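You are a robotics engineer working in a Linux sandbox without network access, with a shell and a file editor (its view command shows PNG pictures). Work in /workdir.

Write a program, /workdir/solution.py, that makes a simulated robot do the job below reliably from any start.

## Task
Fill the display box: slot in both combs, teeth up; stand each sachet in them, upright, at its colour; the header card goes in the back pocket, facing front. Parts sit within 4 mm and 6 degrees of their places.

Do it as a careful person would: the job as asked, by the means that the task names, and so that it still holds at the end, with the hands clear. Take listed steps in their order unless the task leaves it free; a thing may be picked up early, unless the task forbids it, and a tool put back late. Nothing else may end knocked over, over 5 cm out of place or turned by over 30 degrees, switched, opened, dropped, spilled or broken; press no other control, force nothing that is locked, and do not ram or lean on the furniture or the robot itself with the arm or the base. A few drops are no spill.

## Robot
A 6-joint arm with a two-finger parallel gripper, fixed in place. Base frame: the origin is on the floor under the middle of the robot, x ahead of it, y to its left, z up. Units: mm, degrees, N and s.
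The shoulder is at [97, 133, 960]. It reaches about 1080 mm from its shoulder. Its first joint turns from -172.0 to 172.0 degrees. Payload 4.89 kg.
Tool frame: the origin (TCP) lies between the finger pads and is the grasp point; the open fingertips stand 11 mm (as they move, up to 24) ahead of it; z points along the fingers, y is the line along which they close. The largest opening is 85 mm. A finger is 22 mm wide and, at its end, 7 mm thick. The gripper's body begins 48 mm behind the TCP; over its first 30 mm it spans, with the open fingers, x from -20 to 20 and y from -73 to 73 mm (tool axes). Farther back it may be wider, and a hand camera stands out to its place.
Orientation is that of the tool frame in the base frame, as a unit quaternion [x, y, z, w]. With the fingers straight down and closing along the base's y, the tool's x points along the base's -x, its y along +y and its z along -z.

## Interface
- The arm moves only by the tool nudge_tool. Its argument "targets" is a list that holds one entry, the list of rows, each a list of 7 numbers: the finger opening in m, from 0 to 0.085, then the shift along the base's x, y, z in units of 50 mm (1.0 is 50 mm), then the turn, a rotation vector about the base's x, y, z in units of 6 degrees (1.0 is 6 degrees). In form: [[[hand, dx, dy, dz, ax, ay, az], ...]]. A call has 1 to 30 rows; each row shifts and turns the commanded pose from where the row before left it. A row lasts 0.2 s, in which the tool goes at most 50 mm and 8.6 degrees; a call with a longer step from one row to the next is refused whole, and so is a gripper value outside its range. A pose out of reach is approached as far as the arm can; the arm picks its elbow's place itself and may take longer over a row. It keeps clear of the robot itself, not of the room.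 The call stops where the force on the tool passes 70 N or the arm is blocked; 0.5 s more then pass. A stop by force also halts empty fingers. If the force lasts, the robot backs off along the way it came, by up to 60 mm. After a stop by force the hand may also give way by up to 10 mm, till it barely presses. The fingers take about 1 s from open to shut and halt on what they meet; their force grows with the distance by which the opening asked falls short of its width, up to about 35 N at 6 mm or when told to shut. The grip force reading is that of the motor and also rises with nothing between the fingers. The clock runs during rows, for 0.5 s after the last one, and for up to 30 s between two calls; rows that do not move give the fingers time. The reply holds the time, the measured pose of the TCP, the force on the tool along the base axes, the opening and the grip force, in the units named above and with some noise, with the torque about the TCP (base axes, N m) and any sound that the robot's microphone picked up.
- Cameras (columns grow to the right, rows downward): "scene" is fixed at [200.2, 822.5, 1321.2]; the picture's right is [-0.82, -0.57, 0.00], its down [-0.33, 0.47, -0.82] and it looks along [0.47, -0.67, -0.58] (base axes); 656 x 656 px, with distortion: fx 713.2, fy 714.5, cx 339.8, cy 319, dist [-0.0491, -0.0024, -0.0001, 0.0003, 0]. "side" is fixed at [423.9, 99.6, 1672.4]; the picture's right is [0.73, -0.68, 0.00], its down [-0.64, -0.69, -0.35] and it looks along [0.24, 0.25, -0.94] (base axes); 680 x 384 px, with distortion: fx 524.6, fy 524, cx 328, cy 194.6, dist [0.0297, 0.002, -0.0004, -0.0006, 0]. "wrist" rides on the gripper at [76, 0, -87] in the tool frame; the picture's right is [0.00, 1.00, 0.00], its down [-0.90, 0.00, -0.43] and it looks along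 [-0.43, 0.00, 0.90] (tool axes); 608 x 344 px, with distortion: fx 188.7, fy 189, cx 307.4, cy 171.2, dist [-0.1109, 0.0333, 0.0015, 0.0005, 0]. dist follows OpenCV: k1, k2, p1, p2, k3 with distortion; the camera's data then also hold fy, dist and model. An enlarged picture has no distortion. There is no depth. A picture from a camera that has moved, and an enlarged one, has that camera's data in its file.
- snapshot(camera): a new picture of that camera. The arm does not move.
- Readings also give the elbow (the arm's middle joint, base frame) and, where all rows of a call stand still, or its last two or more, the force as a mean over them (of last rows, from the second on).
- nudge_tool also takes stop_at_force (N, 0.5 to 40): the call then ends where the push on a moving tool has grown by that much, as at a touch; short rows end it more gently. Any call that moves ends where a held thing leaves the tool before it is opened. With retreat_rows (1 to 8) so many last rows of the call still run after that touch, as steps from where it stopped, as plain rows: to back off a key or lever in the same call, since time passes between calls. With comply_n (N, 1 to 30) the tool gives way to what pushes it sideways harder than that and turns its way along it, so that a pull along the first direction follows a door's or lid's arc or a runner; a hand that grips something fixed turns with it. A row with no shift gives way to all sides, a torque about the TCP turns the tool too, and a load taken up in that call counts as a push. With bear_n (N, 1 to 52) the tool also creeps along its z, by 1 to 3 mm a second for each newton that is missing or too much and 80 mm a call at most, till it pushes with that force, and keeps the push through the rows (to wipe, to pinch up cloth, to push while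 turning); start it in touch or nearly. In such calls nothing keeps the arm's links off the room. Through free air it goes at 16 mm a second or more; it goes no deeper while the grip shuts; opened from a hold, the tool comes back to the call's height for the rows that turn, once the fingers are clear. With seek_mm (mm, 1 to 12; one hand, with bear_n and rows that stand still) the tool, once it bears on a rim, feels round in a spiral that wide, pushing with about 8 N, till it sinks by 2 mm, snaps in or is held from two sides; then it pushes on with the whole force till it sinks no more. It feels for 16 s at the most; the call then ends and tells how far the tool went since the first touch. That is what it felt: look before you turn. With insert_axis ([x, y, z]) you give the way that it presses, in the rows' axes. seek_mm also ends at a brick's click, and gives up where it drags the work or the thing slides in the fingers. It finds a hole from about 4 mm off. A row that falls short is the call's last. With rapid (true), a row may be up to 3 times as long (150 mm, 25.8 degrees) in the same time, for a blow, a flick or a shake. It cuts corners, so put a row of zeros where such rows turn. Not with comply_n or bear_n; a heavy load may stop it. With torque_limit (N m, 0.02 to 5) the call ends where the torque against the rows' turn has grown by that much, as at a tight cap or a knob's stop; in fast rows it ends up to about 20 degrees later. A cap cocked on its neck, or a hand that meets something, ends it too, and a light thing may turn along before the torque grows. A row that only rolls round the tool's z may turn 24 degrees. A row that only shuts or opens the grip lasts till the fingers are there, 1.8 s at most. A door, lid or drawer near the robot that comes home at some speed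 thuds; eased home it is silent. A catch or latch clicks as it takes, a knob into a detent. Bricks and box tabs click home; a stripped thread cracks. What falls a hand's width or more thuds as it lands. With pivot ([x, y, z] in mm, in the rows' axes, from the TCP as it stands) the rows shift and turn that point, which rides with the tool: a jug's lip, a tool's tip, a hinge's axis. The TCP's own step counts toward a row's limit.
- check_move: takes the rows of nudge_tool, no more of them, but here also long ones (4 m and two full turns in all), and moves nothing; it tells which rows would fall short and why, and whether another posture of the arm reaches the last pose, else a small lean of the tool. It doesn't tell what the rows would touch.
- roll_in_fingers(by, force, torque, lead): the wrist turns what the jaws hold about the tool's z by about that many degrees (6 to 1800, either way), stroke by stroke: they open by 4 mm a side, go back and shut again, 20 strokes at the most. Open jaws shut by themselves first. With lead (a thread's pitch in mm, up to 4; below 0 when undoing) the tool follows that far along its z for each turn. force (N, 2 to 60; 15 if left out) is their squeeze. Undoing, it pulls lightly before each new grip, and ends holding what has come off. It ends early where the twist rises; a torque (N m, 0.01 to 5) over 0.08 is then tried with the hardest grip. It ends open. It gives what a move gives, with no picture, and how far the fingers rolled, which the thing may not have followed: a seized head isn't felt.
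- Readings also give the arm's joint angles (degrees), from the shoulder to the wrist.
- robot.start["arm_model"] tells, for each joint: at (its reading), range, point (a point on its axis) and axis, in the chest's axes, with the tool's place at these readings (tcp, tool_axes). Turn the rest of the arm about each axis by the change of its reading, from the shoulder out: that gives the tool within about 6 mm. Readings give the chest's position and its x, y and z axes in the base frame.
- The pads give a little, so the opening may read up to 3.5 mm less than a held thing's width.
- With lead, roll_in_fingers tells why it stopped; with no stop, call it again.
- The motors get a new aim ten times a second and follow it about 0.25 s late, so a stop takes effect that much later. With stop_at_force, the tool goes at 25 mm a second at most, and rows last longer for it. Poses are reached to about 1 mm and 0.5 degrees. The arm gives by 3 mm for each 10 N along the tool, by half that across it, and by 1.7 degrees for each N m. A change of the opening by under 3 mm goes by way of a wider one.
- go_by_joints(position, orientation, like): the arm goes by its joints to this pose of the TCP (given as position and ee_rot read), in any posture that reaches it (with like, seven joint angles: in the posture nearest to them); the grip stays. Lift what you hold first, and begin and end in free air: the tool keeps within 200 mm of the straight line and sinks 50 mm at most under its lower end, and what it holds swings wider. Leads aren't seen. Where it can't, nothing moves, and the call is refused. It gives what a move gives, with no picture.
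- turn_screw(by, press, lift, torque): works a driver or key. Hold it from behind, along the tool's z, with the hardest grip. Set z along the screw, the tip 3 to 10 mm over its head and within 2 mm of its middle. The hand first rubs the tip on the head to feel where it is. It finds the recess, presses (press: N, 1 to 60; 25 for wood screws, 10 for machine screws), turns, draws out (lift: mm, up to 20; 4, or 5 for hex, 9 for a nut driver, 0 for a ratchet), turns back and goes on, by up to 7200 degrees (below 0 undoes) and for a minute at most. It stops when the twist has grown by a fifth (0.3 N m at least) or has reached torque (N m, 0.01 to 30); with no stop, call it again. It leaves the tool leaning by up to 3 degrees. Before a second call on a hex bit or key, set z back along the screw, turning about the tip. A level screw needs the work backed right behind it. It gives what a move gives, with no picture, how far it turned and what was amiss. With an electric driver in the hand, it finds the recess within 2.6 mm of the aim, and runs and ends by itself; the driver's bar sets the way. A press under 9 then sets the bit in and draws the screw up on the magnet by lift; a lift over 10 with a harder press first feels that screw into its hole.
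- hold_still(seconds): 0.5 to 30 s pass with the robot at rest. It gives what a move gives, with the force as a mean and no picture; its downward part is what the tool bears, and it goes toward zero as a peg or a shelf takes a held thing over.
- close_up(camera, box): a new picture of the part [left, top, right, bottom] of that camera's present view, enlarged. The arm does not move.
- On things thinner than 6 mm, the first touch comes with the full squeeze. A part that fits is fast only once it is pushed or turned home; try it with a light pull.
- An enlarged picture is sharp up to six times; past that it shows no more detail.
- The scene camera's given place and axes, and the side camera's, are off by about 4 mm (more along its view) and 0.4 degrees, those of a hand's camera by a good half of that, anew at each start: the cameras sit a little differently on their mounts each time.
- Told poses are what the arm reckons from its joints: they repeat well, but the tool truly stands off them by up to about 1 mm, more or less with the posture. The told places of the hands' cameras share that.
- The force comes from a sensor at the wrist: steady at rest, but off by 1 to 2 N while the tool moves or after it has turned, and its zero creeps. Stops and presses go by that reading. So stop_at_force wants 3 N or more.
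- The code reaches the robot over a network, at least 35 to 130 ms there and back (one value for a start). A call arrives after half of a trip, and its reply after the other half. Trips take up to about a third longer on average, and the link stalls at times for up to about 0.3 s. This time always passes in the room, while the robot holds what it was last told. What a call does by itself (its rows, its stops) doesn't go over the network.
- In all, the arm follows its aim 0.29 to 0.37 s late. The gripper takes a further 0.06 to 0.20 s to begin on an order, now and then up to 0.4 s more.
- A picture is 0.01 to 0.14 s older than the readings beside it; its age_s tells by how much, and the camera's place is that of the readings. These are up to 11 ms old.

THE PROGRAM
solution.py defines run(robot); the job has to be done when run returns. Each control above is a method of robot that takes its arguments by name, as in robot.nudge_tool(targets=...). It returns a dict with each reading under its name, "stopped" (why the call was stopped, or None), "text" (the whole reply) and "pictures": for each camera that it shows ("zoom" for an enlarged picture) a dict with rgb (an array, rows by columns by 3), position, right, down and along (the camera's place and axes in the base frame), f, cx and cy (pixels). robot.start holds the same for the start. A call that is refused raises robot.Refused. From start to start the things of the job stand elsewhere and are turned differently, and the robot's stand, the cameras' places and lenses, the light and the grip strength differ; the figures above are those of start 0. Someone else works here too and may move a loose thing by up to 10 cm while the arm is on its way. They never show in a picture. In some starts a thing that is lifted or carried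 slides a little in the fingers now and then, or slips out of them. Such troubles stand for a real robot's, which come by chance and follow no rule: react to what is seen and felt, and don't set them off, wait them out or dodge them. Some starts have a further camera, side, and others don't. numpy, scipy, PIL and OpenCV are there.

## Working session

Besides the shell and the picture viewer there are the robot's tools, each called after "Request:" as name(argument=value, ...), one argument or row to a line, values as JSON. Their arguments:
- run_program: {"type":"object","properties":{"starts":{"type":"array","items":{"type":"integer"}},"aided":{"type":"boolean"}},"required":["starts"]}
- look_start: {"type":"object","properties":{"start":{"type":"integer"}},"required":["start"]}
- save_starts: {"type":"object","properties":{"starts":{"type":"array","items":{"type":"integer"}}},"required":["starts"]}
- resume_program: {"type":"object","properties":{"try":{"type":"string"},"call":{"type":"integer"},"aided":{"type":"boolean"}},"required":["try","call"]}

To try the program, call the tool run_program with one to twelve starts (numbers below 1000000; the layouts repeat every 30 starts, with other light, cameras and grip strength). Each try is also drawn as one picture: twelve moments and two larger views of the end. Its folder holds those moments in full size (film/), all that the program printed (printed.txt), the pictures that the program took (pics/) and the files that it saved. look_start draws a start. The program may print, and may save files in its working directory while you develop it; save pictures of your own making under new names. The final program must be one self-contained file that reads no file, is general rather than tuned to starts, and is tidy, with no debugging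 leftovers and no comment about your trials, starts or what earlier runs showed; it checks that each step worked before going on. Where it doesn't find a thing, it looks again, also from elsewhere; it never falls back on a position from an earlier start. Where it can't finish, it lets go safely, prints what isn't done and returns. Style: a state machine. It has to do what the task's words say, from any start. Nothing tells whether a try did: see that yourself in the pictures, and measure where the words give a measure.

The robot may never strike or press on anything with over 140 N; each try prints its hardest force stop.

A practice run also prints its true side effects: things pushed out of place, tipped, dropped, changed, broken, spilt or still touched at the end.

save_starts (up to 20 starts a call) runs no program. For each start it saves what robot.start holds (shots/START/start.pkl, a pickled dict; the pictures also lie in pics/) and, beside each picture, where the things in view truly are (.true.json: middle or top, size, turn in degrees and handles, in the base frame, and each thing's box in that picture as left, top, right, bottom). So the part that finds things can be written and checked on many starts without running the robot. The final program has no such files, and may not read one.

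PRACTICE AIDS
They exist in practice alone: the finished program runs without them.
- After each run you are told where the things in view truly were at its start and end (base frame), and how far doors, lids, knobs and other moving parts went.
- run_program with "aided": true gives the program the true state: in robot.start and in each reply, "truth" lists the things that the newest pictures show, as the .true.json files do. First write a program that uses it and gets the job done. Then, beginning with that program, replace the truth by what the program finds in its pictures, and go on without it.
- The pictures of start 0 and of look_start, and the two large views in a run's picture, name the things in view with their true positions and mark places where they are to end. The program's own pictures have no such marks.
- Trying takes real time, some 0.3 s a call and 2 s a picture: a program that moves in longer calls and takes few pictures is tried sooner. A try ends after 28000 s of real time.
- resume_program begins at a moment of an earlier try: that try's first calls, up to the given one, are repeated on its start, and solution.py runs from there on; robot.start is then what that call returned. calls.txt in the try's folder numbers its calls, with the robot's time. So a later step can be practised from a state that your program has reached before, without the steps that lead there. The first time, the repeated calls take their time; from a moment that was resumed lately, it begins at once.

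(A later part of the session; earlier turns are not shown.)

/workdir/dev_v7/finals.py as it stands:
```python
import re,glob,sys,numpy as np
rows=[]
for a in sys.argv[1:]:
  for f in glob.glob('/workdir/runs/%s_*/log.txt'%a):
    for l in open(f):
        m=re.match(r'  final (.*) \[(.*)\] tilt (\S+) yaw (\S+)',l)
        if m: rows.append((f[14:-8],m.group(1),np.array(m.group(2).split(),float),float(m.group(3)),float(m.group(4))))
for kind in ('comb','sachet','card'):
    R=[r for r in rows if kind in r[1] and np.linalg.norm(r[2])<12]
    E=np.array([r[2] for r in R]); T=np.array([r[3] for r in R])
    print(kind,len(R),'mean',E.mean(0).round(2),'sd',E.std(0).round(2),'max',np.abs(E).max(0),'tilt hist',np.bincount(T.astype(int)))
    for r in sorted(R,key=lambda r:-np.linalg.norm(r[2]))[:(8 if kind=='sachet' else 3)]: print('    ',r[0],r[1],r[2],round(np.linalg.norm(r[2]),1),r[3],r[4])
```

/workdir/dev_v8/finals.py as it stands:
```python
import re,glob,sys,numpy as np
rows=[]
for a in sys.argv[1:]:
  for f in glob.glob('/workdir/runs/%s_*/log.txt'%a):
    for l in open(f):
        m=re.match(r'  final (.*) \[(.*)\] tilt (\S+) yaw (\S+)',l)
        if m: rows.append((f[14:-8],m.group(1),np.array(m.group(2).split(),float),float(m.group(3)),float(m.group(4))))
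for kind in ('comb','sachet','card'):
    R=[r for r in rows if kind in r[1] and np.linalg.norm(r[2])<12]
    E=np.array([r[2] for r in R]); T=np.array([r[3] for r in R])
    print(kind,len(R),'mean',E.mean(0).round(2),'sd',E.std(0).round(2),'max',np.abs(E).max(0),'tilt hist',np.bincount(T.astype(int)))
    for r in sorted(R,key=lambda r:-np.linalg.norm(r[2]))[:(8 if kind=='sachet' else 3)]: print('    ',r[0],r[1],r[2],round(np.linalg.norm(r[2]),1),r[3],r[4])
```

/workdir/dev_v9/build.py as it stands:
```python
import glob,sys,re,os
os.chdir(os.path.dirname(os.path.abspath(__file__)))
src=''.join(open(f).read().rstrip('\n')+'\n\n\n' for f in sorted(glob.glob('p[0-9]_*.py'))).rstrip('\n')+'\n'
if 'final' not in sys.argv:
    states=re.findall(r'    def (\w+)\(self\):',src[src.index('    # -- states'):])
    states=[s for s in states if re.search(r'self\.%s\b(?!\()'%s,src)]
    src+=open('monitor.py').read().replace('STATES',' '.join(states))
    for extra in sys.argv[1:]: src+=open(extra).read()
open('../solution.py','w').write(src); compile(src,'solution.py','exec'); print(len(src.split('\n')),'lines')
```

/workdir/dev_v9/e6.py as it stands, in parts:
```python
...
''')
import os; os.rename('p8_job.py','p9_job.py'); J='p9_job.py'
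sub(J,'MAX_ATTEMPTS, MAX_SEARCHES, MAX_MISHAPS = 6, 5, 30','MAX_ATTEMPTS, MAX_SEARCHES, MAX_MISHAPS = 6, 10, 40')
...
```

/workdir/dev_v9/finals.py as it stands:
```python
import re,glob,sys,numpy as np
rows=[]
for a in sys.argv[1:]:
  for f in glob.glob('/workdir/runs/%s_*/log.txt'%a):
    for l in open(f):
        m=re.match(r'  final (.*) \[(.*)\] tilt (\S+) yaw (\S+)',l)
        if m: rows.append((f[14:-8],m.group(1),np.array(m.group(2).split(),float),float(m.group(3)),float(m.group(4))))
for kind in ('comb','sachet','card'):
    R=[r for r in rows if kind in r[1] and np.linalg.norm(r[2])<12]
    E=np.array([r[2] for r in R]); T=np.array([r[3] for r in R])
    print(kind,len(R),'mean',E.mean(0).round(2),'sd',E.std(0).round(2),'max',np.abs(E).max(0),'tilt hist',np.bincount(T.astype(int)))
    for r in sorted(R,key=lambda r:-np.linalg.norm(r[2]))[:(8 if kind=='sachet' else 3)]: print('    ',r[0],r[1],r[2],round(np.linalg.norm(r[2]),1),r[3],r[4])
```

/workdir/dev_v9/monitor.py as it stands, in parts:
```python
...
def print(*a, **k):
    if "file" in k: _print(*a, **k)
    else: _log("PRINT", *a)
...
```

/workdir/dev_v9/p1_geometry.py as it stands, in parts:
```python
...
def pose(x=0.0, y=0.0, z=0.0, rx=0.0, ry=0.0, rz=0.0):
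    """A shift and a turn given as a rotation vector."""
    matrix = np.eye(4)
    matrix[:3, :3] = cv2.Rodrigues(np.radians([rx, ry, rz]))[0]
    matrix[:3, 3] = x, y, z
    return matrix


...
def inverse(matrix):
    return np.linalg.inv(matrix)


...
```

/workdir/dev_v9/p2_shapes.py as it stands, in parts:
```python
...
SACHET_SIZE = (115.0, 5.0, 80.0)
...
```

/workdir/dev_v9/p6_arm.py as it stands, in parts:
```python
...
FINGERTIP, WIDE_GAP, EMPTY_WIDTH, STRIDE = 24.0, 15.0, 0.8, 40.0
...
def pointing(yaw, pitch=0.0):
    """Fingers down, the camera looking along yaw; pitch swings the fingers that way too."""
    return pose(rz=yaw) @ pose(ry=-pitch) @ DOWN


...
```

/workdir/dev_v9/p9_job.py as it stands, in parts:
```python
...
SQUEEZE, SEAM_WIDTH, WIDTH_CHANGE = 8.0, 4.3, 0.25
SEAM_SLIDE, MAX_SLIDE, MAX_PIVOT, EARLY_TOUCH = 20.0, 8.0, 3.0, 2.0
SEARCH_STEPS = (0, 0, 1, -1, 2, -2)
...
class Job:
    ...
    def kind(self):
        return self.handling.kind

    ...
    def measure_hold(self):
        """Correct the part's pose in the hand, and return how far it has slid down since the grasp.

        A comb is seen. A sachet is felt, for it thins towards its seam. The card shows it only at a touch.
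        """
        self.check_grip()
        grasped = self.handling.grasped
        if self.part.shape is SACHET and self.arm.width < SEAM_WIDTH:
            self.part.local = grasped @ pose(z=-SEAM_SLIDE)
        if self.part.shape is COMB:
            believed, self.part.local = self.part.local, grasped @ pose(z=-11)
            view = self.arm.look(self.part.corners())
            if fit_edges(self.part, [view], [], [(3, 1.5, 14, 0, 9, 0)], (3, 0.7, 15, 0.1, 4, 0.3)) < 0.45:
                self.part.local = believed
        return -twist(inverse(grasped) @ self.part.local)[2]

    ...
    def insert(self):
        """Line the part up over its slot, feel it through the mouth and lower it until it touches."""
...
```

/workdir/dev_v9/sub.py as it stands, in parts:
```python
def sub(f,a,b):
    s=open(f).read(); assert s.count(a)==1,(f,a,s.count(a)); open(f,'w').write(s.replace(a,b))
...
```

View /workdir/pics/a.jpg

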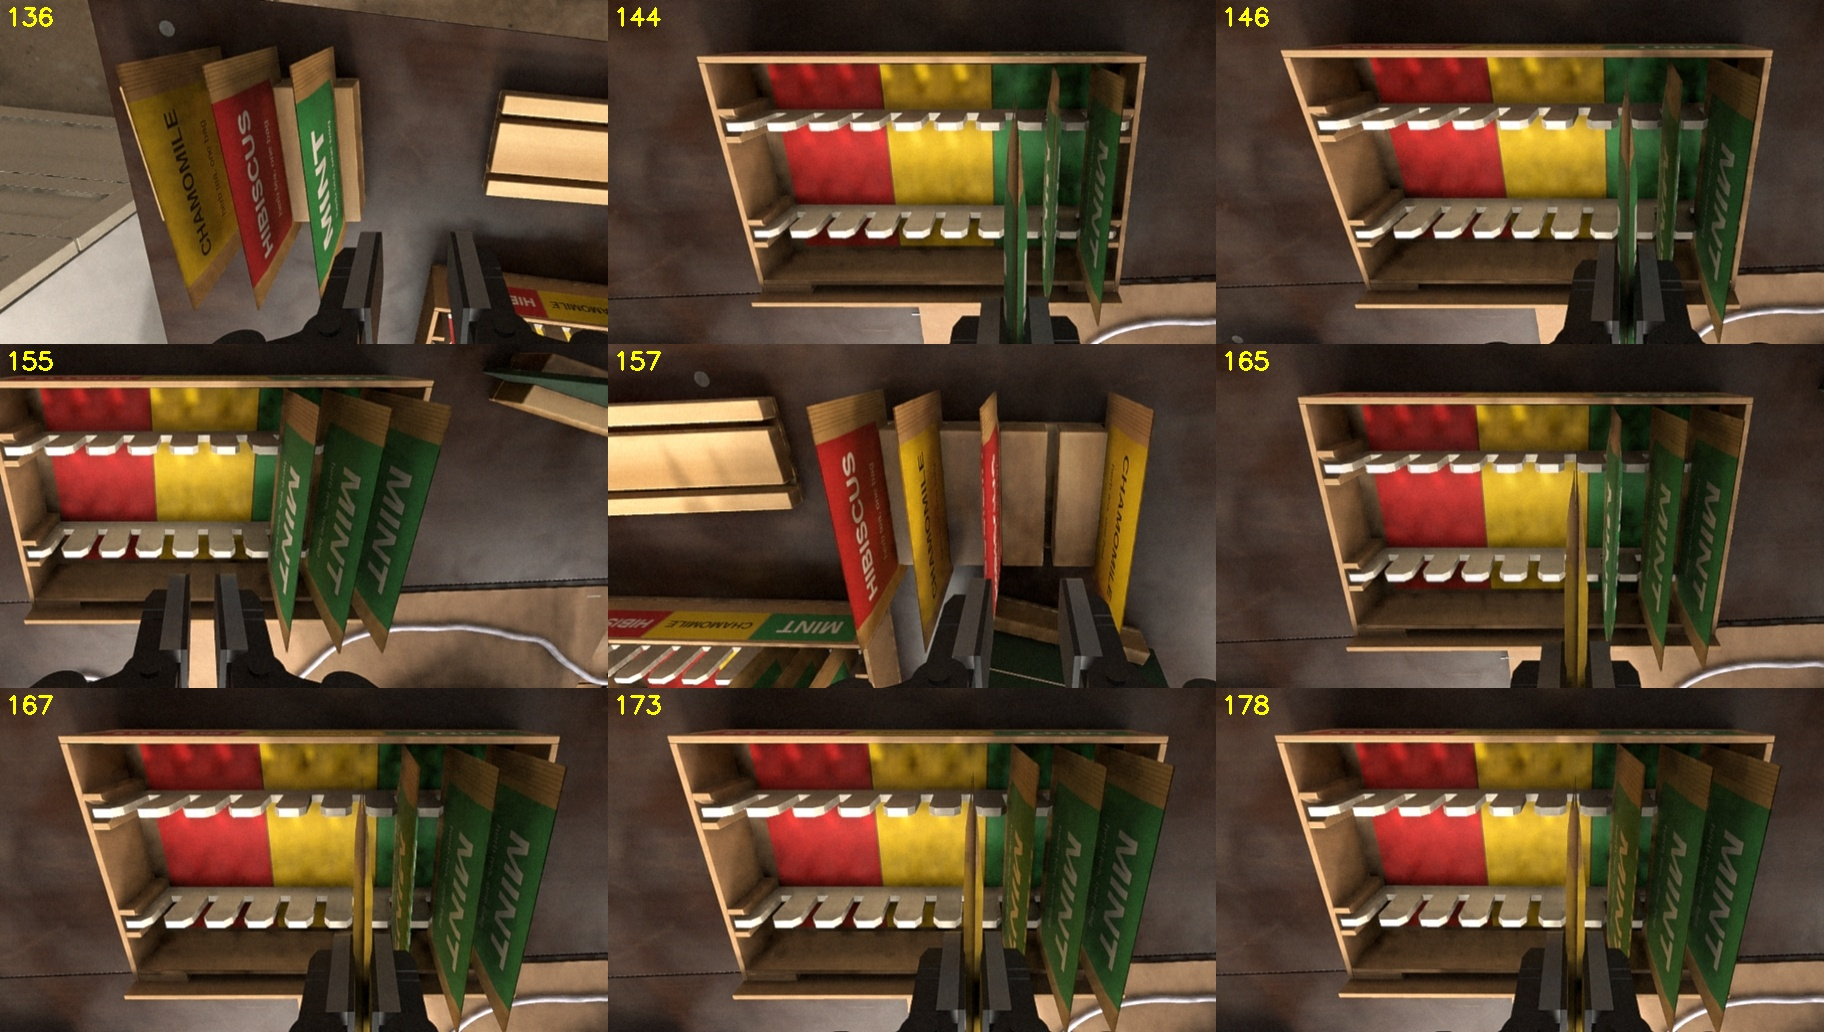

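```bash
cd /workdir/dev; python3 finals.py 033 035 037; cat sub.py; grep -n "depth" p[6-9]*.py | grep -v "depths\|CORNER"; grep -h "  grip" ../runs/033*/log.txt | python3 -c "
import sys,re,collections
c=collections.Counter()
for l in sys.stdin:
    v=re.findall(r'-?\d+\.?\d*',l)
    if len(v)>=6 and abs(float(v[2])-78)<1: c[round(float(v[4]))]+=1
print(sorted(c.items()))"
```

```text
comb 50 mean [ 0.08 -0.02  0.  ] sd [0.48 0.58 0.  ] max [1.  1.4 0. ] tilt hist [50]
     035_start121 front comb [-0.2 -1.4  0. ] 1.4 0.0 0.0
     035_start125 front comb [-0.  -1.4  0. ] 1.4 0.0 0.0
     035_start84 back comb [-0.9  0.9  0. ] 1.3 0.0 0.0
sachet 224 mean [0.11 0.43 0.  ] sd [0.77 0.84 0.  ] max [2.5 3.  0. ] tilt hist [215   0   0   5   0   4]
     033_start153 red sachet in slot 9 [ 1.1 -3.   0. ] 3.2 3.0 0.0
     037_start211 green sachet in slot 2 [1.7 2.2 0. ] 2.8 0.0 0.0
     037_start211 green sachet in slot 3 [1.  2.4 0. ] 2.6 0.0 0.0
     035_start43 green sachet in slot 1 [-2.5  0.7  0. ] 2.6 0.0 0.0
     037_start211 yellow sachet in slot 4 [0.3 2.5 0. ] 2.5 0.0 0.0
     035_start125 red sachet in slot 7 [-0.2 -2.5  0. ] 2.5 5.0 0.0
     035_start66 green sachet in slot 1 [ 1.2 -2.2  0. ] 2.5 5.0 0.0
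     035_start84 green sachet in slot 1 [1.3 2.1 0. ] 2.5 0.0 0.0
card 24 mean [-0.4  -0.42 -0.5 ] sd [0.53 1.15 0.  ] max [1.7 2.1 0.5] tilt hist [ 4 13  7]
     033_start193 header card [-0.9 -2.1 -0.5] 2.3 2.0 0.0
     033_start161 header card [-0.8 -2.  -0.5] 2.2 2.0 0.0
     035_start101 header card [-0.8 -2.  -0.5] 2.2 2.0 0.0
def sub(f,a,b):
    s=open(f).read(); assert s.count(a)==1,(f,a,s.count(a)); open(f,'w').write(s.replace(a,b))
def between(f,a,b,new):
    s=open(f).read(); assert s.count(a)==1,(f,a,s.count(a)); i=s.index(a); j=s.index(b,i); open(f,'w').write(s[:i]+new+s[j:])
p7_plan.py:10:    depth: float                # of the grasp point under its top
p7_plan.py:28:    COMB: Kind(width=4.0, opening=22.0, release=10.0, holds=tuple(PITCH * np.arange(-3, 4)), depth=-1.0,
p7_plan.py:31:    SACHET: Kind(width=5.0, opening=22.0, release=8.5, holds=(-15.0, 0.0, 15.0), depth=2.0,
p7_plan.py:34:    CARD: Kind(width=3.0, opening=50.0, release=9.0, holds=(-55.0, -28.0, 0.0, 28.0, 55.0), depth=10.0,
p7_plan.py:98:    over = shifted(grasp, (kind.depth + FINGERTIP + 16) * Z)
p7_plan.py:123:    depth = min(kind.mouth - kind.seat, POCKET_PLAY / max(slope, 1e-3))
p7_plan.py:124:    return tools + [shifted(tools[-1], (THROUGH - depth) * Z)]
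p7_plan.py:134:        grip = pose(hold, 0, part.shape.size[2] - kind.depth) @ pointing(side, pitch)
p8_rescue.py:30:        depth = SACHET_SIZE[2] / 2 * np.sin(np.radians(abs(roll))) - TIP_GAP
p8_rescue.py:31:        yield square @ pose(z=depth, ry=slant) @ pose(11 * np.sign(slant), 0, -11), 8 + abs(roll) / 5 + abs(x) / 40
[(-10, 2), (-5, 14), (0, 79), (5, 1), (10, 3), (15, 4), (20, 2), (25, 2), (30, 1)]
```

```bash
cd /workdir/dev; python3 - <<'E'
from sub import *
sub('p7_plan.py','''    depth: float                # of the grasp point under its top
''','''    depths: tuple               # of the grasp point under its top, with the hand upright and at full pitch
''')
sub('p7_plan.py','depth=-1.0,','depths=(-1.0, -1.0),')
sub('p7_plan.py','depth=2.0,','depths=(10.0, 2.0),')
sub('p7_plan.py','depth=10.0,','depths=(10.0, 10.0),')
sub('p7_plan.py','(kind.depth + FINGERTIP + 16)','(kind.depths[0] + FINGERTIP + 16)')
sub('p7_plan.py','''        grip = pose(hold, 0, part.shape.size[2] - kind.depth) @ pointing(side, pitch)
''','''        depth = np.interp(abs(pitch), (0, kind.max_pitch), kind.depths)
        grip = pose(hold, 0, part.shape.size[2] - depth) @ pointing(side, pitch)
''')
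sub('p9_job.py','SEAM_SLIDE, MAX_SLIDE, MAX_PIVOT, EARLY_TOUCH = 20.0,','SEAM_REACH, MAX_SLIDE, MAX_PIVOT, EARLY_TOUCH = 18.0,')
sub('p9_job.py','''            self.part.local = grasped @ pose(z=-SEAM_SLIDE)
''','''            self.part.local = grasped @ pose(z=inverse(grasped)[2, 3] - SACHET_SIZE[2] - SEAM_REACH)
''')
E
python3 build.py; cat > t62.py <<'E'
import pickle,sys,numpy as np
sys.path.insert(0,'/workdir/dev')
from devlib import *
E
sed -n 1,40p devlib.py
```

```text
1895 lines
import pickle, glob, sys, time, os
D=os.path.dirname(os.path.abspath(__file__))
for f in sorted(glob.glob(D+'/p[0-9]_*.py')): exec(compile(open(f).read(), f, 'exec'))
np.set_printoptions(precision=2, suppress=True, linewidth=170)
def tile(ims, n):
    h=max(i.shape[0] for i in ims)+4; w=max(i.shape[1] for i in ims)+4
    o=np.zeros(((len(ims)+n-1)//n*h,n*w,3),np.uint8)
    for k,i in enumerate(ims): o[k//n*h:k//n*h+i.shape[0],k%n*w:k%n*w+i.shape[1]]=i
    return o
def save(ims, n, name='a'): cv2.imwrite('/workdir/pics/%s.jpg'%name, tile(ims,n), [cv2.IMWRITE_JPEG_QUALITY,90])
def tool_of(s):
    T=pose(*s['p']); T[:3,:3]=Rotation.from_quat(s['q']).as_matrix(); return T
def view_of(s, mount):
    if s.get('cam','wrist')!='wrist': return View(s['pic'])
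    return View(s['pic'], mount, Body('hand', hand_shape(s.get('w',85)), tool_of(s)))
def draw(view, bodies, others=(), sc=1.5, text='', gamma=0.7):
    im=(255*(view.rgb[...,::-1]/255)**gamma).astype(np.uint8); im=cv2.resize(im,None,fx=sc,fy=sc,interpolation=cv2.INTER_CUBIC)
    for t in [t for b in bodies for t in traces_of(b,[view],[*bodies,*others])]:
        o,s=t.nearest_edges(1.5)
        for p,oo,ss in zip(t.pixels,o,s):
            cv2.circle(im,tuple(np.round(((p+0.5)*sc-0.5)*8).astype(int)),8,(255,255,0) if abs(oo)<1 and ss>0.35 else (255,0,255),-1,cv2.LINE_AA,3)
    cv2.putText(im,text,(5,18),0,0.55,(0,255,255),1,cv2.LINE_AA)
    return im
def bodies_of(truth):
    out=[]
    for t in truth:
        n=t['name']
        if 'yaw' not in t: continue
        sh={'display box':BOX,'card comb':COMB,'header card':CARD}.get(n); yaw=t['yaw']; col=None
        if n.endswith(' sachet'): sh=SACHET; col={'mint':'green','chamomile':'yellow','hibiscus':'red'}[n.split()[0]]
        if sh is None: continue
        z=720 if n.endswith(('rack','box')) else t['centre'][2]-sh.size[2]/2
        out.append(Body(n,sh,pose(*t['centre'][:2],z,0,0,yaw),col))
    return out
def load(run):
    S=pickle.load(open('/workdir/runs/%s/shots.pkl'%run,'rb'))['shots']
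    for s in S:
        if 'jpg' in s['pic']: s['pic']['rgb']=cv2.imdecode(s['pic']['jpg'],1)
    return S
def believed(s):
```

Request:
run_program(
  starts=[1,43,46,68,75,101,140,143,145,151,203,208],
  aided=true,
)

```text
start 1: the program ran to its end; ended at 493 s after 270 calls; force stops 0; side effects: none; picture: runs/038_start1/film.png
truly, at the start (base frame, mm): display box middle [833.0, 386.0, 748.0], turned -47.0 degrees; card comb middle [701.0, 252.0, 745.0], turned -44.0 degrees; card comb middle [726.0, 278.0, 745.0], turned -44.0 degrees; mint sachet middle [841.0, 158.0, 764.0], turned 51.0 degrees; mint sachet middle [570.0, 445.0, 764.0], turned 43.0 degrees; mint sachet middle [913.0, 99.0, 764.0], turned 51.0 degrees; chamomile sachet middle [612.0, 399.0, 764.0], turned 43.0 degrees; chamomile sachet middle [889.0, 119.0, 764.0], turned 51.0 degrees; chamomile sachet middle [549.0, 467.0, 764.0], turned 43.0 degrees; hibiscus sachet middle [865.0, 138.0, 764.0], turned 51.0 degrees; hibiscus sachet middle [591.0, 422.0, 764.0], turned 43.0 degrees; hibiscus sachet middle [634.0, 377.0, 764.0], turned 43.0 degrees; header card middle [641.0, 526.0, 791.0], turned -63.0 degrees; comb rack middle [714.0, 265.0, 728.0], turned 46.0 degrees; sachet rack middle [591.0, 422.0, 734.0], turned -47.0 degrees
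truly, at the end (base frame, mm): display box middle [830.0, 390.0, 748.0], turned -47.0 degrees; card comb middle [806.0, 367.0, 745.0], turned -47.0 degrees; card comb middle [850.0, 407.0, 745.0], turned -47.0 degrees; mint sachet middle [770.0, 451.0, 776.0], turned 42.0 degrees; mint sachet middle [784.0, 435.0, 776.0], turned 42.0 degrees; mint sachet middle [799.0, 419.0, 776.0], turned 42.0 degrees; chamomile sachet middle [812.0, 404.0, 776.0], turned 42.0 degrees; chamomile sachet middle [842.0, 372.0, 776.0], turned 42.0 degrees; chamomile sachet middle [828.0, 388.0, 776.0], turned 42.0 degrees; hibiscus sachet middle [872.0, 340.0, 776.0], turned 42.0 degrees; hibiscus sachet middle [886.0, 324.0, 776.0], turned 42.0 degrees; hibiscus sachet middle [856.0, 356.0, 776.0], turned 42.0 degrees; header card middle [875.0, 432.0, 791.0], turned -48.0 degrees; comb rack middle [713.0, 265.0, 728.0], turned 46.0 degrees; sachet rack middle [881.0, 126.0, 734.0], turned -41.0 degrees; crimping iron plug middle [1135.0, 350.0, 764.0], turned -135.0 degrees

start 43: the program ran to its end; ended at 508 s after 289 calls; force stops 0; side effects: none; picture: runs/038_start43/film.png
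truly, at the start (base frame, mm): display box middle [919.0, 387.0, 748.0], turned -37.0 degrees; card comb middle [723.0, 321.0, 745.0], turned -58.0 degrees; card comb middle [754.0, 341.0, 745.0], turned -58.0 degrees; mint sachet middle [871.0, 198.0, 764.0], turned 50.0 degrees; mint sachet middle [616.0, 547.0, 764.0], turned 58.0 degrees; mint sachet middle [942.0, 138.0, 764.0], turned 50.0 degrees; chamomile sachet middle [669.0, 514.0, 764.0], turned 58.0 degrees; chamomile sachet middle [918.0, 158.0, 764.0], turned 50.0 degrees; chamomile sachet middle [590.0, 564.0, 764.0], turned 58.0 degrees; hibiscus sachet middle [894.0, 178.0, 764.0], turned 50.0 degrees; hibiscus sachet middle [642.0, 531.0, 764.0], turned 58.0 degrees; hibiscus sachet middle [695.0, 498.0, 764.0], turned 58.0 degrees; header card middle [722.0, 619.0, 791.0], turned -43.0 degrees; comb rack middle [738.0, 331.0, 728.0], turned 32.0 degrees; sachet rack middle [906.0, 168.0, 734.0], turned -40.0 degrees
truly, at the end (base frame, mm): display box middle [916.0, 391.0, 748.0], turned -38.0 degrees; card comb middle [933.0, 412.0, 745.0], turned -38.0 degrees; card comb middle [896.0, 364.0, 745.0], turned -38.0 degrees; mint sachet middle [862.0, 429.0, 776.0], turned 52.0 degrees; mint sachet middle [846.0, 441.0, 776.0], turned 52.0 degrees; mint sachet middle [880.0, 414.0, 776.0], turned 52.0 degrees; chamomile sachet middle [914.0, 388.0, 776.0], turned 52.0 degrees; chamomile sachet middle [931.0, 375.0, 776.0], turned 52.0 degrees; chamomile sachet middle [898.0, 402.0, 776.0], turned 52.0 degrees; hibiscus sachet middle [983.0, 336.0, 776.0], turned 52.0 degrees; hibiscus sachet middle [964.0, 348.0, 776.0], turned 52.0 degrees; hibiscus sachet middle [947.0, 361.0, 776.0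], turned 52.0 degrees; header card middle [952.0, 439.0, 791.0], turned -38.0 degrees; sachet rack middle [911.0, 164.0, 734.0], turned -42.0 degrees; comb rack middle [740.0, 332.0, 728.0], turned 32.0 degrees; crimping iron plug middle [1170.0, 386.0, 764.0], turned -135.0 degrees
truly, parts that move: crimping iron jaw turns from 16 (shut) to 0 (open) degrees: 16 at the start, 16 to 16 on the way, 16 at the end

start 46: the program ran to its end; ended at 492 s after 300 calls; force stops 0; side effects: none; picture: runs/038_start46/film.png
truly, at the start (base frame, mm): display box middle [782.0, 460.0, 748.0], turned 148.0 degrees; card comb middle [670.0, 349.0, 745.0], turned -42.0 degrees; card comb middle [694.0, 375.0, 745.0], turned -42.0 degrees; mint sachet middle [857.0, 314.0, 764.0], turned 35.0 degrees; mint sachet middle [493.0, 595.0, 764.0], turned 48.0 degrees; mint sachet middle [910.0, 238.0, 764.0], turned 35.0 degrees; chamomile sachet middle [539.0, 553.0, 764.0], turned 48.0 degrees; chamomile sachet middle [892.0, 263.0, 764.0], turned 35.0 degrees; chamomile sachet middle [470.0, 615.0, 764.0], turned 48.0 degrees; hibiscus sachet middle [874.0, 289.0, 764.0], turned 35.0 degrees; hibiscus sachet middle [516.0, 574.0, 764.0], turned 48.0 degrees; hibiscus sachet middle [562.0, 532.0, 764.0], turned 48.0 degrees; header card middle [627.0, 606.0, 791.0], turned -40.0 degrees; sachet rack middle [516.0, 574.0, 734.0], turned -42.0 degrees; comb rack middle [682.0, 362.0, 728.0], turned 48.0 degrees; card rack middle [626.0, 605.0, 733.0], turned 50.0 degrees
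truly, at the end (base frame, mm): display box middle [777.0, 464.0, 748.0], turned 147.0 degrees; card comb middle [763.0, 442.0, 745.0], turned -33.0 degrees; card comb middle [796.0, 493.0, 745.0], turned -33.0 degrees; mint sachet middle [816.0, 445.0, 776.0], turned 57.0 degrees; mint sachet middle [852.0, 420.0, 776.0], turned 57.0 degrees; mint sachet middle [833.0, 431.0, 776.0], turned 57.0 degrees; chamomile sachet middle [779.0, 467.0, 776.0], turned 57.0 degrees; chamomile sachet middle [762.0, 479.0, 776.0], turned 57.0 degrees; chamomile sachet middle [798.0, 456.0, 776.0], turned 57.0 degrees; hibiscus sachet middle [706.0, 515.0, 776.0], turned 57.0 degrees; hibiscus sachet middle [727.0, 502.0, 776.0], turned 57.0 degrees; hibiscus sachet middle [744.0, 491.0, 776.0], turned 57.0 degrees; header card middle [742.0, 412.0, 791.0], turned 147.0 degrees; card rack middle [627.0, 606.0, 733.0], turned 50.0 degrees; comb rack middle [682.0, 362.0, 728.0], turned 48.0 degrees; crimping iron cord middle [843.0, 645.0, 729.0]
truly, parts that move: crimping iron jaw turns from 16 (shut) to 0 (open) degrees: 16 at the start, 16 to 16 on the way, 16 at the end

start 68: the program ran to its end; ended at 460 s after 272 calls; force stops 0; side effects: none; picture: runs/038_start68/film.png
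truly, at the start (base frame, mm): display box middle [758.0, 377.0, 748.0], turned -26.0 degrees; card comb middle [628.0, 252.0, 745.0], turned -38.0 degrees; card comb middle [650.0, 280.0, 745.0], turned -38.0 degrees; mint sachet middle [836.0, 229.0, 764.0], turned 51.0 degrees; mint sachet middle [523.0, 494.0, 764.0], turned 44.0 degrees; mint sachet middle [908.0, 170.0, 764.0], turned 51.0 degrees; chamomile sachet middle [566.0, 450.0, 764.0], turned 44.0 degrees; chamomile sachet middle [884.0, 189.0, 764.0], turned 51.0 degrees; chamomile sachet middle [502.0, 517.0, 764.0], turned 44.0 degrees; hibiscus sachet middle [860.0, 209.0, 764.0], turned 51.0 degrees; hibiscus sachet middle [545.0, 472.0, 764.0], turned 44.0 degrees; hibiscus sachet middle [588.0, 427.0, 764.0], turned 44.0 degrees; header card middle [592.0, 592.0, 791.0], turned -42.0 degrees; comb rack middle [639.0, 266.0, 728.0], turned 52.0 degrees; sachet rack middle [545.0, 472.0, 734.0], turned -46.0 degrees; sachet rack middle [872.0, 199.0, 734.0], turned -39.0 degrees
truly, at the end (base frame, mm): display box middle [753.0, 380.0, 748.0], turned -25.0 degrees; card comb middle [738.0, 348.0, 745.0], turned -25.0 degrees; card comb middle [764.0, 404.0, 745.0], turned -25.0 degrees; mint sachet middle [712.0, 395.0, 776.0], turned 65.0 degrees; mint sachet middle [692.0, 404.0, 776.0], turned 65.0 degrees; mint sachet middle [673.0, 414.0, 776.0], turned 65.0 degrees; chamomile sachet middle [731.0, 385.0, 776.0], turned 65.0 degrees; chamomile sachet middle [770.0, 367.0, 776.0], turned 65.0 degrees; chamomile sachet middle [750.0, 376.0, 776.0], turned 65.0 degrees; hibiscus sachet middle [808.0, 349.0, 776.0], turned 65.0 degrees; hibiscus sachet middle [828.0, 339.0, 776.0],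 turned 65.0 degrees; hibiscus sachet middle [789.0, 359.0, 776.0], turned 65.0 degrees; header card middle [779.0, 436.0, 791.0], turned -25.0 degrees; sachet rack middle [873.0, 199.0, 734.0], turned -39.0 degrees; comb rack middle [640.0, 267.0, 728.0], turned 52.0 degrees; crimping iron plug middle [1064.0, 350.0, 764.0], turned -135.0 degrees

start 75: the program ran to its end; ended at 467 s after 274 calls; force stops 0; side effects: none; picture: runs/038_start75/film.png
truly, at the start (base frame, mm): display box middle [835.0, 384.0, 748.0], turned -38.0 degrees; card comb middle [727.0, 245.0, 745.0], turned -39.0 degrees; card comb middle [750.0, 273.0, 745.0], turned -39.0 degrees; mint sachet middle [861.0, 171.0, 764.0], turned 48.0 degrees; mint sachet middle [592.0, 491.0, 764.0], turned 75.0 degrees; mint sachet middle [930.0, 109.0, 764.0], turned 48.0 degrees; chamomile sachet middle [652.0, 475.0, 764.0], turned 75.0 degrees; chamomile sachet middle [907.0, 130.0, 764.0], turned 48.0 degrees; chamomile sachet middle [562.0, 499.0, 764.0], turned 75.0 degrees; hibiscus sachet middle [884.0, 150.0, 764.0], turned 48.0 degrees; hibiscus sachet middle [622.0, 483.0, 764.0], turned 75.0 degrees; hibiscus sachet middle [682.0, 467.0, 764.0], turned 75.0 degrees; header card middle [706.0, 582.0, 791.0], turned -53.0 degrees
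truly, at the end (base frame, mm): display box middle [830.0, 388.0, 748.0], turned -38.0 degrees; card comb middle [809.0, 361.0, 745.0], turned -37.0 degrees; card comb middle [846.0, 408.0, 745.0], turned -37.0 degrees; mint sachet middle [794.0, 411.0, 776.0], turned 52.0 degrees; mint sachet middle [777.0, 425.0, 776.0], turned 52.0 degrees; mint sachet middle [759.0, 439.0, 776.0], turned 52.0 degrees; chamomile sachet middle [844.0, 373.0, 776.0], turned 52.0 degrees; chamomile sachet middle [810.0, 398.0, 776.0], turned 52.0 degrees; chamomile sachet middle [828.0, 385.0, 776.0], turned 52.0 degrees; hibiscus sachet middle [896.0, 333.0, 776.0], turned 52.0 degrees; hibiscus sachet middle [878.0, 346.0, 776.0], turned 52.0 degrees; hibiscus sachet middle [862.0, 359.0, 776.0], turned 52.0 degrees; header card middle [868.0, 437.0, 791.0], turned -38.0 degrees; comb rack middle [738.0, 259.0, 728.0], turned 51.0 degrees; sachet rack middle [897.0, 139.0, 734.0], turned -43.0 degrees; crimping iron plug middle [1135.0, 350.0, 764.0], turned -135.0 degrees

start 101: the program ran to its end; ended at 492 s after 280 calls; force stops 0; side effects: none; picture: runs/038_start101/film.png
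truly, at the start (base frame, mm): display box middle [789.0, 505.0, 748.0], turned -43.0 degrees; card comb middle [684.0, 357.0, 745.0], turned -39.0 degrees; card comb middle [707.0, 386.0, 745.0], turned -39.0 degrees; mint sachet middle [820.0, 284.0, 764.0], turned 35.0 degrees; mint sachet middle [540.0, 610.0, 764.0], turned 42.0 degrees; mint sachet middle [874.0, 208.0, 764.0], turned 35.0 degrees; chamomile sachet middle [582.0, 564.0, 764.0], turned 42.0 degrees; chamomile sachet middle [856.0, 234.0, 764.0], turned 35.0 degrees; chamomile sachet middle [519.0, 633.0, 764.0], turned 42.0 degrees; hibiscus sachet middle [838.0, 259.0, 764.0], turned 35.0 degrees; hibiscus sachet middle [561.0, 587.0, 764.0], turned 42.0 degrees; hibiscus sachet middle [602.0, 541.0, 764.0], turned 42.0 degrees; header card middle [649.0, 693.0, 791.0], turned -39.0 degrees; comb rack middle [696.0, 372.0, 728.0], turned 51.0 degrees; sachet rack middle [561.0, 587.0, 734.0], turned -48.0 degrees
truly, at the end (base frame, mm): display box middle [784.0, 508.0, 748.0], turned -43.0 degrees; card comb middle [802.0, 527.0, 745.0], turned -43.0 degrees; card comb middle [761.0, 483.0, 745.0], turned -43.0 degrees; mint sachet middle [749.0, 536.0, 776.0], turned 47.0 degrees; mint sachet middle [734.0, 550.0, 776.0], turned 47.0 degrees; mint sachet middle [719.0, 565.0, 776.0], turned 47.0 degrees; chamomile sachet middle [796.0, 492.0, 776.0], turned 47.0 degrees; chamomile sachet middle [766.0, 521.0, 776.0], turned 47.0 degrees; chamomile sachet middle [782.0, 506.0, 776.0], turned 47.0 degrees; hibiscus sachet middle [844.0, 447.0, 776.0], turned 47.0 degrees; hibiscus sachet middle [828.0, 461.0, 776.0], turned 47.0 degrees; hibiscus sachet middle [813.0, 477.0, 776.0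], turned 47.0 degrees; header card middle [824.0, 552.0, 791.0], turned -43.0 degrees; comb rack middle [696.0, 372.0, 728.0], turned 51.0 degrees; sachet rack middle [847.0, 247.0, 734.0], turned -54.0 degrees; crimping iron cord middle [879.0, 681.0, 729.0]

start 140: the program ran to its end; ended at 471 s after 274 calls; force stops 0; side effects: none; picture: runs/038_start140/film.png
truly, at the start (base frame, mm): display box middle [862.0, 337.0, 748.0], turned -46.0 degrees; card comb middle [758.0, 235.0, 745.0], turned -40.0 degrees; card comb middle [781.0, 263.0, 745.0], turned -40.0 degrees; mint sachet middle [883.0, 154.0, 764.0], turned 54.0 degrees; mint sachet middle [612.0, 432.0, 764.0], turned 61.0 degrees; mint sachet middle [958.0, 99.0, 764.0], turned 54.0 degrees; chamomile sachet middle [666.0, 403.0, 764.0], turned 61.0 degrees; chamomile sachet middle [933.0, 117.0, 764.0], turned 54.0 degrees; chamomile sachet middle [585.0, 447.0, 764.0], turned 61.0 degrees; hibiscus sachet middle [908.0, 136.0, 764.0], turned 54.0 degrees; hibiscus sachet middle [639.0, 417.0, 764.0], turned 61.0 degrees; hibiscus sachet middle [693.0, 388.0, 764.0], turned 61.0 degrees; header card middle [691.0, 551.0, 791.0], turned -36.0 degrees; sachet rack middle [639.0, 417.0, 734.0], turned -29.0 degrees; card rack middle [690.0, 550.0, 733.0], turned 54.0 degrees
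truly, at the end (base frame, mm): display box middle [860.0, 342.0, 748.0], turned -46.0 degrees; card comb middle [879.0, 361.0, 745.0], turned -46.0 degrees; card comb middle [836.0, 319.0, 745.0], turned -46.0 degrees; mint sachet middle [814.0, 386.0, 776.0], turned 44.0 degrees; mint sachet middle [828.0, 371.0, 776.0], turned 44.0 degrees; mint sachet middle [797.0, 402.0, 776.0], turned 44.0 degrees; chamomile sachet middle [873.0, 325.0, 776.0], turned 44.0 degrees; chamomile sachet middle [858.0, 341.0, 776.0], turned 44.0 degrees; chamomile sachet middle [842.0, 356.0, 776.0], turned 44.0 degrees; hibiscus sachet middle [917.0, 278.0, 776.0], turned 44.0 degrees; hibiscus sachet middle [902.0, 294.0, 776.0], turned 44.0 degrees; hibiscus sachet middle [887.0, 309.0, 776.0], turned 44.0 degrees; header card middle [905.0, 386.0, 791.0], turned -47.0 degrees; comb rack middle [769.0, 249.0, 728.0], turned 50.0 degrees; sachet rack middle [924.0, 125.0, 734.0], turned -36.0 degrees; crimping iron plug middle [1170.0, 315.0, 764.0], turned -135.0 degrees

start 143: the program ran to its end; ended at 479 s after 272 calls; force stops 0; side effects: none; picture: runs/038_start143/film.png
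truly, at the start (base frame, mm): display box middle [820.0, 322.0, 748.0], turned -48.0 degrees; card comb middle [674.0, 259.0, 745.0], turned -40.0 degrees; card comb middle [698.0, 287.0, 745.0], turned -40.0 degrees; mint sachet middle [886.0, 188.0, 764.0], turned 48.0 degrees; mint sachet middle [524.0, 465.0, 764.0], turned 40.0 degrees; mint sachet middle [956.0, 126.0, 764.0], turned 48.0 degrees; chamomile sachet middle [564.0, 418.0, 764.0], turned 40.0 degrees; chamomile sachet middle [933.0, 146.0, 764.0], turned 48.0 degrees; chamomile sachet middle [504.0, 489.0, 764.0], turned 40.0 degrees; hibiscus sachet middle [909.0, 167.0, 764.0], turned 48.0 degrees; hibiscus sachet middle [544.0, 442.0, 764.0], turned 40.0 degrees; hibiscus sachet middle [584.0, 394.0, 764.0], turned 40.0 degrees; header card middle [649.0, 528.0, 791.0], turned -26.0 degrees
truly, at the end (base frame, mm): display box middle [816.0, 327.0, 748.0], turned -48.0 degrees; card comb middle [790.0, 305.0, 745.0], turned -48.0 degrees; card comb middle [835.0, 345.0, 745.0], turned -48.0 degrees; mint sachet middle [755.0, 390.0, 776.0], turned 42.0 degrees; mint sachet middle [771.0, 374.0, 776.0], turned 42.0 degrees; mint sachet middle [784.0, 358.0, 776.0], turned 42.0 degrees; chamomile sachet middle [798.0, 342.0, 776.0], turned 42.0 degrees; chamomile sachet middle [827.0, 310.0, 776.0], turned 42.0 degrees; chamomile sachet middle [812.0, 326.0, 776.0], turned 42.0 degrees; hibiscus sachet middle [870.0, 259.0, 776.0], turned 42.0 degrees; hibiscus sachet middle [856.0, 277.0, 776.0], turned 42.0 degrees; hibiscus sachet middle [840.0, 293.0, 776.0], turned 42.0 degrees; header card middle [861.0, 369.0, 791.0], turned -48.0 degrees; sachet rack middle [920.0, 157.0, 734.0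], turned -42.0 degrees; comb rack middle [686.0, 273.0, 728.0], turned 50.0 degrees; crimping iron plug middle [1099.0, 315.0, 764.0], turned -135.0 degrees

start 145: the program ran to its end; ended at 471 s after 275 calls; force stops 0; side effects: none; picture: runs/038_start145/film.png
truly, at the start (base frame, mm): display box middle [736.0, 438.0, 748.0], turned -44.0 degrees; card comb middle [690.0, 277.0, 745.0], turned -36.0 degrees; card comb middle [711.0, 306.0, 745.0], turned -36.0 degrees; mint sachet middle [851.0, 329.0, 764.0], turned 30.0 degrees; mint sachet middle [491.0, 572.0, 764.0], turned 36.0 degrees; mint sachet middle [897.0, 248.0, 764.0], turned 30.0 degrees; chamomile sachet middle [527.0, 521.0, 764.0], turned 36.0 degrees; chamomile sachet middle [882.0, 275.0, 764.0], turned 30.0 degrees; chamomile sachet middle [473.0, 597.0, 764.0], turned 36.0 degrees; hibiscus sachet middle [866.0, 302.0, 764.0], turned 30.0 degrees; hibiscus sachet middle [509.0, 547.0, 764.0], turned 36.0 degrees; hibiscus sachet middle [545.0, 496.0, 764.0], turned 36.0 degrees; header card middle [652.0, 645.0, 791.0], turned -53.0 degrees; sachet rack middle [509.0, 547.0, 734.0], turned -54.0 degrees
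truly, at the end (base frame, mm): display box middle [732.0, 443.0, 748.0], turned -44.0 degrees; card comb middle [750.0, 462.0, 745.0], turned -44.0 degrees; card comb middle [708.0, 418.0, 745.0], turned -44.0 degrees; mint sachet middle [698.0, 471.0, 776.0], turned 46.0 degrees; mint sachet middle [668.0, 501.0, 776.0], turned 46.0 degrees; mint sachet middle [683.0, 486.0, 776.0], turned 46.0 degrees; chamomile sachet middle [729.0, 441.0, 776.0], turned 46.0 degrees; chamomile sachet middle [744.0, 425.0, 776.0], turned 46.0 degrees; chamomile sachet middle [713.0, 456.0, 776.0], turned 46.0 degrees; hibiscus sachet middle [790.0, 381.0, 776.0], turned 46.0 degrees; hibiscus sachet middle [775.0, 396.0, 776.0], turned 46.0 degrees; hibiscus sachet middle [760.0, 411.0, 776.0], turned 46.0 degrees; header card middle [774.0, 487.0, 791.0], turned -45.0 degrees; comb rack middle [701.0, 292.0, 728.0], turned 54.0 degrees; sachet rack middle [874.0, 288.0, 734.0], turned -60.0 degrees; crimping iron plug middle [1064.0, 421.0, 764.0], turned -135.0 degrees
truly, parts that move: crimping iron jaw turns from 16 (shut) to 0 (open) degrees: 16 at the start, 16 to 16 on the way, 16 at the end

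start 151: the program ran to its end; ended at 493 s after 295 calls; force stops 0; side effects: none; picture: runs/038_start151/film.png
truly, at the start (base frame, mm): display box middle [833.0, 387.0, 748.0], turned -47.0 degrees; card comb middle [701.0, 253.0, 745.0], turned -44.0 degrees; card comb middle [726.0, 279.0, 745.0], turned -44.0 degrees; mint sachet middle [841.0, 158.0, 764.0], turned 51.0 degrees; mint sachet middle [570.0, 445.0, 764.0], turned 43.0 degrees; mint sachet middle [913.0, 100.0, 764.0], turned 51.0 degrees; chamomile sachet middle [612.0, 400.0, 764.0], turned 43.0 degrees; chamomile sachet middle [889.0, 119.0, 764.0], turned 51.0 degrees; chamomile sachet middle [548.0, 467.0, 764.0], turned 43.0 degrees; hibiscus sachet middle [865.0, 139.0, 764.0], turned 51.0 degrees; hibiscus sachet middle [591.0, 422.0, 764.0], turned 43.0 degrees; hibiscus sachet middle [633.0, 377.0, 764.0], turned 43.0 degrees; header card middle [641.0, 526.0, 791.0], turned -63.0 degrees
truly, at the end (base frame, mm): display box middle [830.0, 393.0, 748.0], turned -47.0 degrees; card comb middle [850.0, 411.0, 745.0], turned -47.0 degrees; card comb middle [806.0, 370.0, 745.0], turned -47.0 degrees; mint sachet middle [799.0, 423.0, 776.0], turned 43.0 degrees; mint sachet middle [769.0, 454.0, 776.0], turned 43.0 degrees; mint sachet middle [784.0, 438.0, 776.0], turned 43.0 degrees; chamomile sachet middle [827.0, 391.0, 776.0], turned 43.0 degrees; chamomile sachet middle [842.0, 375.0, 776.0], turned 43.0 degrees; chamomile sachet middle [813.0, 407.0, 776.0], turned 43.0 degrees; hibiscus sachet middle [886.0, 325.0, 776.0], turned 43.0 degrees; hibiscus sachet middle [871.0, 343.0, 776.0], turned 43.0 degrees; hibiscus sachet middle [858.0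, 359.0, 776.0], turned 43.0 degrees; header card middle [875.0, 435.0, 791.0], turned -47.0 degrees; comb rack middle [714.0, 267.0, 728.0], turned 46.0 degrees; sachet rack middle [878.0, 128.0, 734.0], turned -39.0 degrees; crimping iron plug middle [1135.0, 350.0, 764.0], turned -135.0 degrees

start 203: the program ran to its end; ended at 495 s after 293 calls; force stops 0; side effects: none; picture: runs/038_start203/film.png
truly, at the start (base frame, mm): display box middle [820.0, 322.0, 748.0], turned -48.0 degrees; card comb middle [674.0, 259.0, 745.0], turned -40.0 degrees; card comb middle [698.0, 287.0, 745.0], turned -40.0 degrees; mint sachet middle [886.0, 188.0, 764.0], turned 48.0 degrees; mint sachet middle [524.0, 465.0, 764.0], turned 40.0 degrees; mint sachet middle [956.0, 126.0, 764.0], turned 48.0 degrees; chamomile sachet middle [564.0, 418.0, 764.0], turned 40.0 degrees; chamomile sachet middle [933.0, 146.0, 764.0], turned 48.0 degrees; chamomile sachet middle [504.0, 489.0, 764.0], turned 40.0 degrees; hibiscus sachet middle [909.0, 167.0, 764.0], turned 48.0 degrees; hibiscus sachet middle [544.0, 442.0, 764.0], turned 40.0 degrees; hibiscus sachet middle [584.0, 394.0, 764.0], turned 40.0 degrees; header card middle [649.0, 528.0, 791.0], turned -26.0 degrees; sachet rack middle [544.0, 442.0, 734.0], turned -50.0 degrees; card rack middle [648.0, 527.0, 733.0], turned 64.0 degrees; comb rack middle [686.0, 273.0, 728.0], turned 50.0 degrees
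truly, at the end (base frame, mm): display box middle [816.0, 327.0, 748.0], turned -48.0 degrees; card comb middle [790.0, 304.0, 745.0], turned -48.0 degrees; card comb middle [835.0, 345.0, 745.0], turned -48.0 degrees; mint sachet middle [770.0, 373.0, 776.0], turned 42.0 degrees; mint sachet middle [756.0, 389.0, 776.0], turned 42.0 degrees; mint sachet middle [785.0, 358.0, 776.0], turned 42.0 degrees; chamomile sachet middle [813.0, 326.0, 776.0], turned 42.0 degrees; chamomile sachet middle [827.0, 309.0, 776.0], turned 42.0 degrees; chamomile sachet middle [799.0, 342.0, 776.0], turned 42.0 degrees; hibiscus sachet middle [868.0, 259.0, 776.0], turned 42.0 degrees; hibiscus sachet middle [855.0, 278.0, 776.0], turned 42.0 degrees; hibiscus sachet middle [842.0, 294.0, 776.0], turned 42.0 degrees; header card middle [862.0, 369.0, 791.0], turned -48.0 degrees; sachet rack middle [923.0, 155.0, 734.0], turned -41.0 degrees; comb rack middle [686.0, 273.0, 728.0], turned 50.0 degrees; crimping iron plug middle [1099.0, 315.0, 764.0], turned -135.0 degrees

start 208: the program ran to its end; ended at 1069 s after 594 calls; force stops 0; side effects: none; picture: runs/038_start208/film.png
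truly, at the start (base frame, mm): display box middle [749.0, 454.0, 748.0], turned -43.0 degrees; card comb middle [646.0, 353.0, 745.0], turned -51.0 degrees; card comb middle [674.0, 376.0, 745.0], turned -51.0 degrees; mint sachet middle [860.0, 329.0, 764.0], turned 67.0 degrees; mint sachet middle [520.0, 609.0, 764.0], turned 41.0 degrees; mint sachet middle [945.0, 292.0, 764.0], turned 67.0 degrees; chamomile sachet middle [561.0, 562.0, 764.0], turned 41.0 degrees; chamomile sachet middle [916.0, 305.0, 764.0], turned 67.0 degrees; chamomile sachet middle [499.0, 632.0, 764.0], turned 41.0 degrees; hibiscus sachet middle [888.0, 317.0, 764.0], turned 67.0 degrees; hibiscus sachet middle [540.0, 586.0, 764.0], turned 41.0 degrees; hibiscus sachet middle [581.0, 539.0, 764.0], turned 41.0 degrees; header card middle [628.0, 668.0, 791.0], turned -46.0 degrees; comb rack middle [660.0, 364.0, 728.0], turned 39.0 degrees
truly, at the end (base frame, mm): display box middle [822.0, 405.0, 748.0], turned -43.0 degrees; card comb middle [840.0, 424.0, 745.0], turned -43.0 degrees; card comb middle [799.0, 380.0, 745.0], turned -43.0 degrees; mint sachet middle [789.0, 430.0, 776.0], turned 47.0 degrees; mint sachet middle [774.0, 445.0, 776.0], turned 47.0 degrees; mint sachet middle [758.0, 460.0, 776.0], turned 47.0 degrees; chamomile sachet middle [819.0, 403.0, 776.0], turned 47.0 degrees; chamomile sachet middle [805.0, 416.0, 776.0], turned 47.0 degrees; chamomile sachet middle [836.0, 386.0, 776.0], turned 47.0 degrees; hibiscus sachet middle [885.0, 343.0, 776.0], turned 47.0 degrees; hibiscus sachet middle [561.0, 562.0, 751.0], turned -49.0 degrees; hibiscus sachet middle [851.0, 374.0, 776.0], turned 47.0 degrees; header card middle [863.0, 450.0, 791.0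], turned -43.0 degrees; sachet rack middle [938.0, 278.0, 734.0], turned -43.0 degrees; crimping iron plug middle [1064.0, 421.0, 764.0], turned -135.0 degrees; comb rack middle [660.0, 364.0, 728.0], turned 39.0 degrees
truly, parts that move: crimping iron jaw turns from 16 (shut) to 0 (open) degrees: 16 at the start, 16 to 16 on the way, 16 at the end
```

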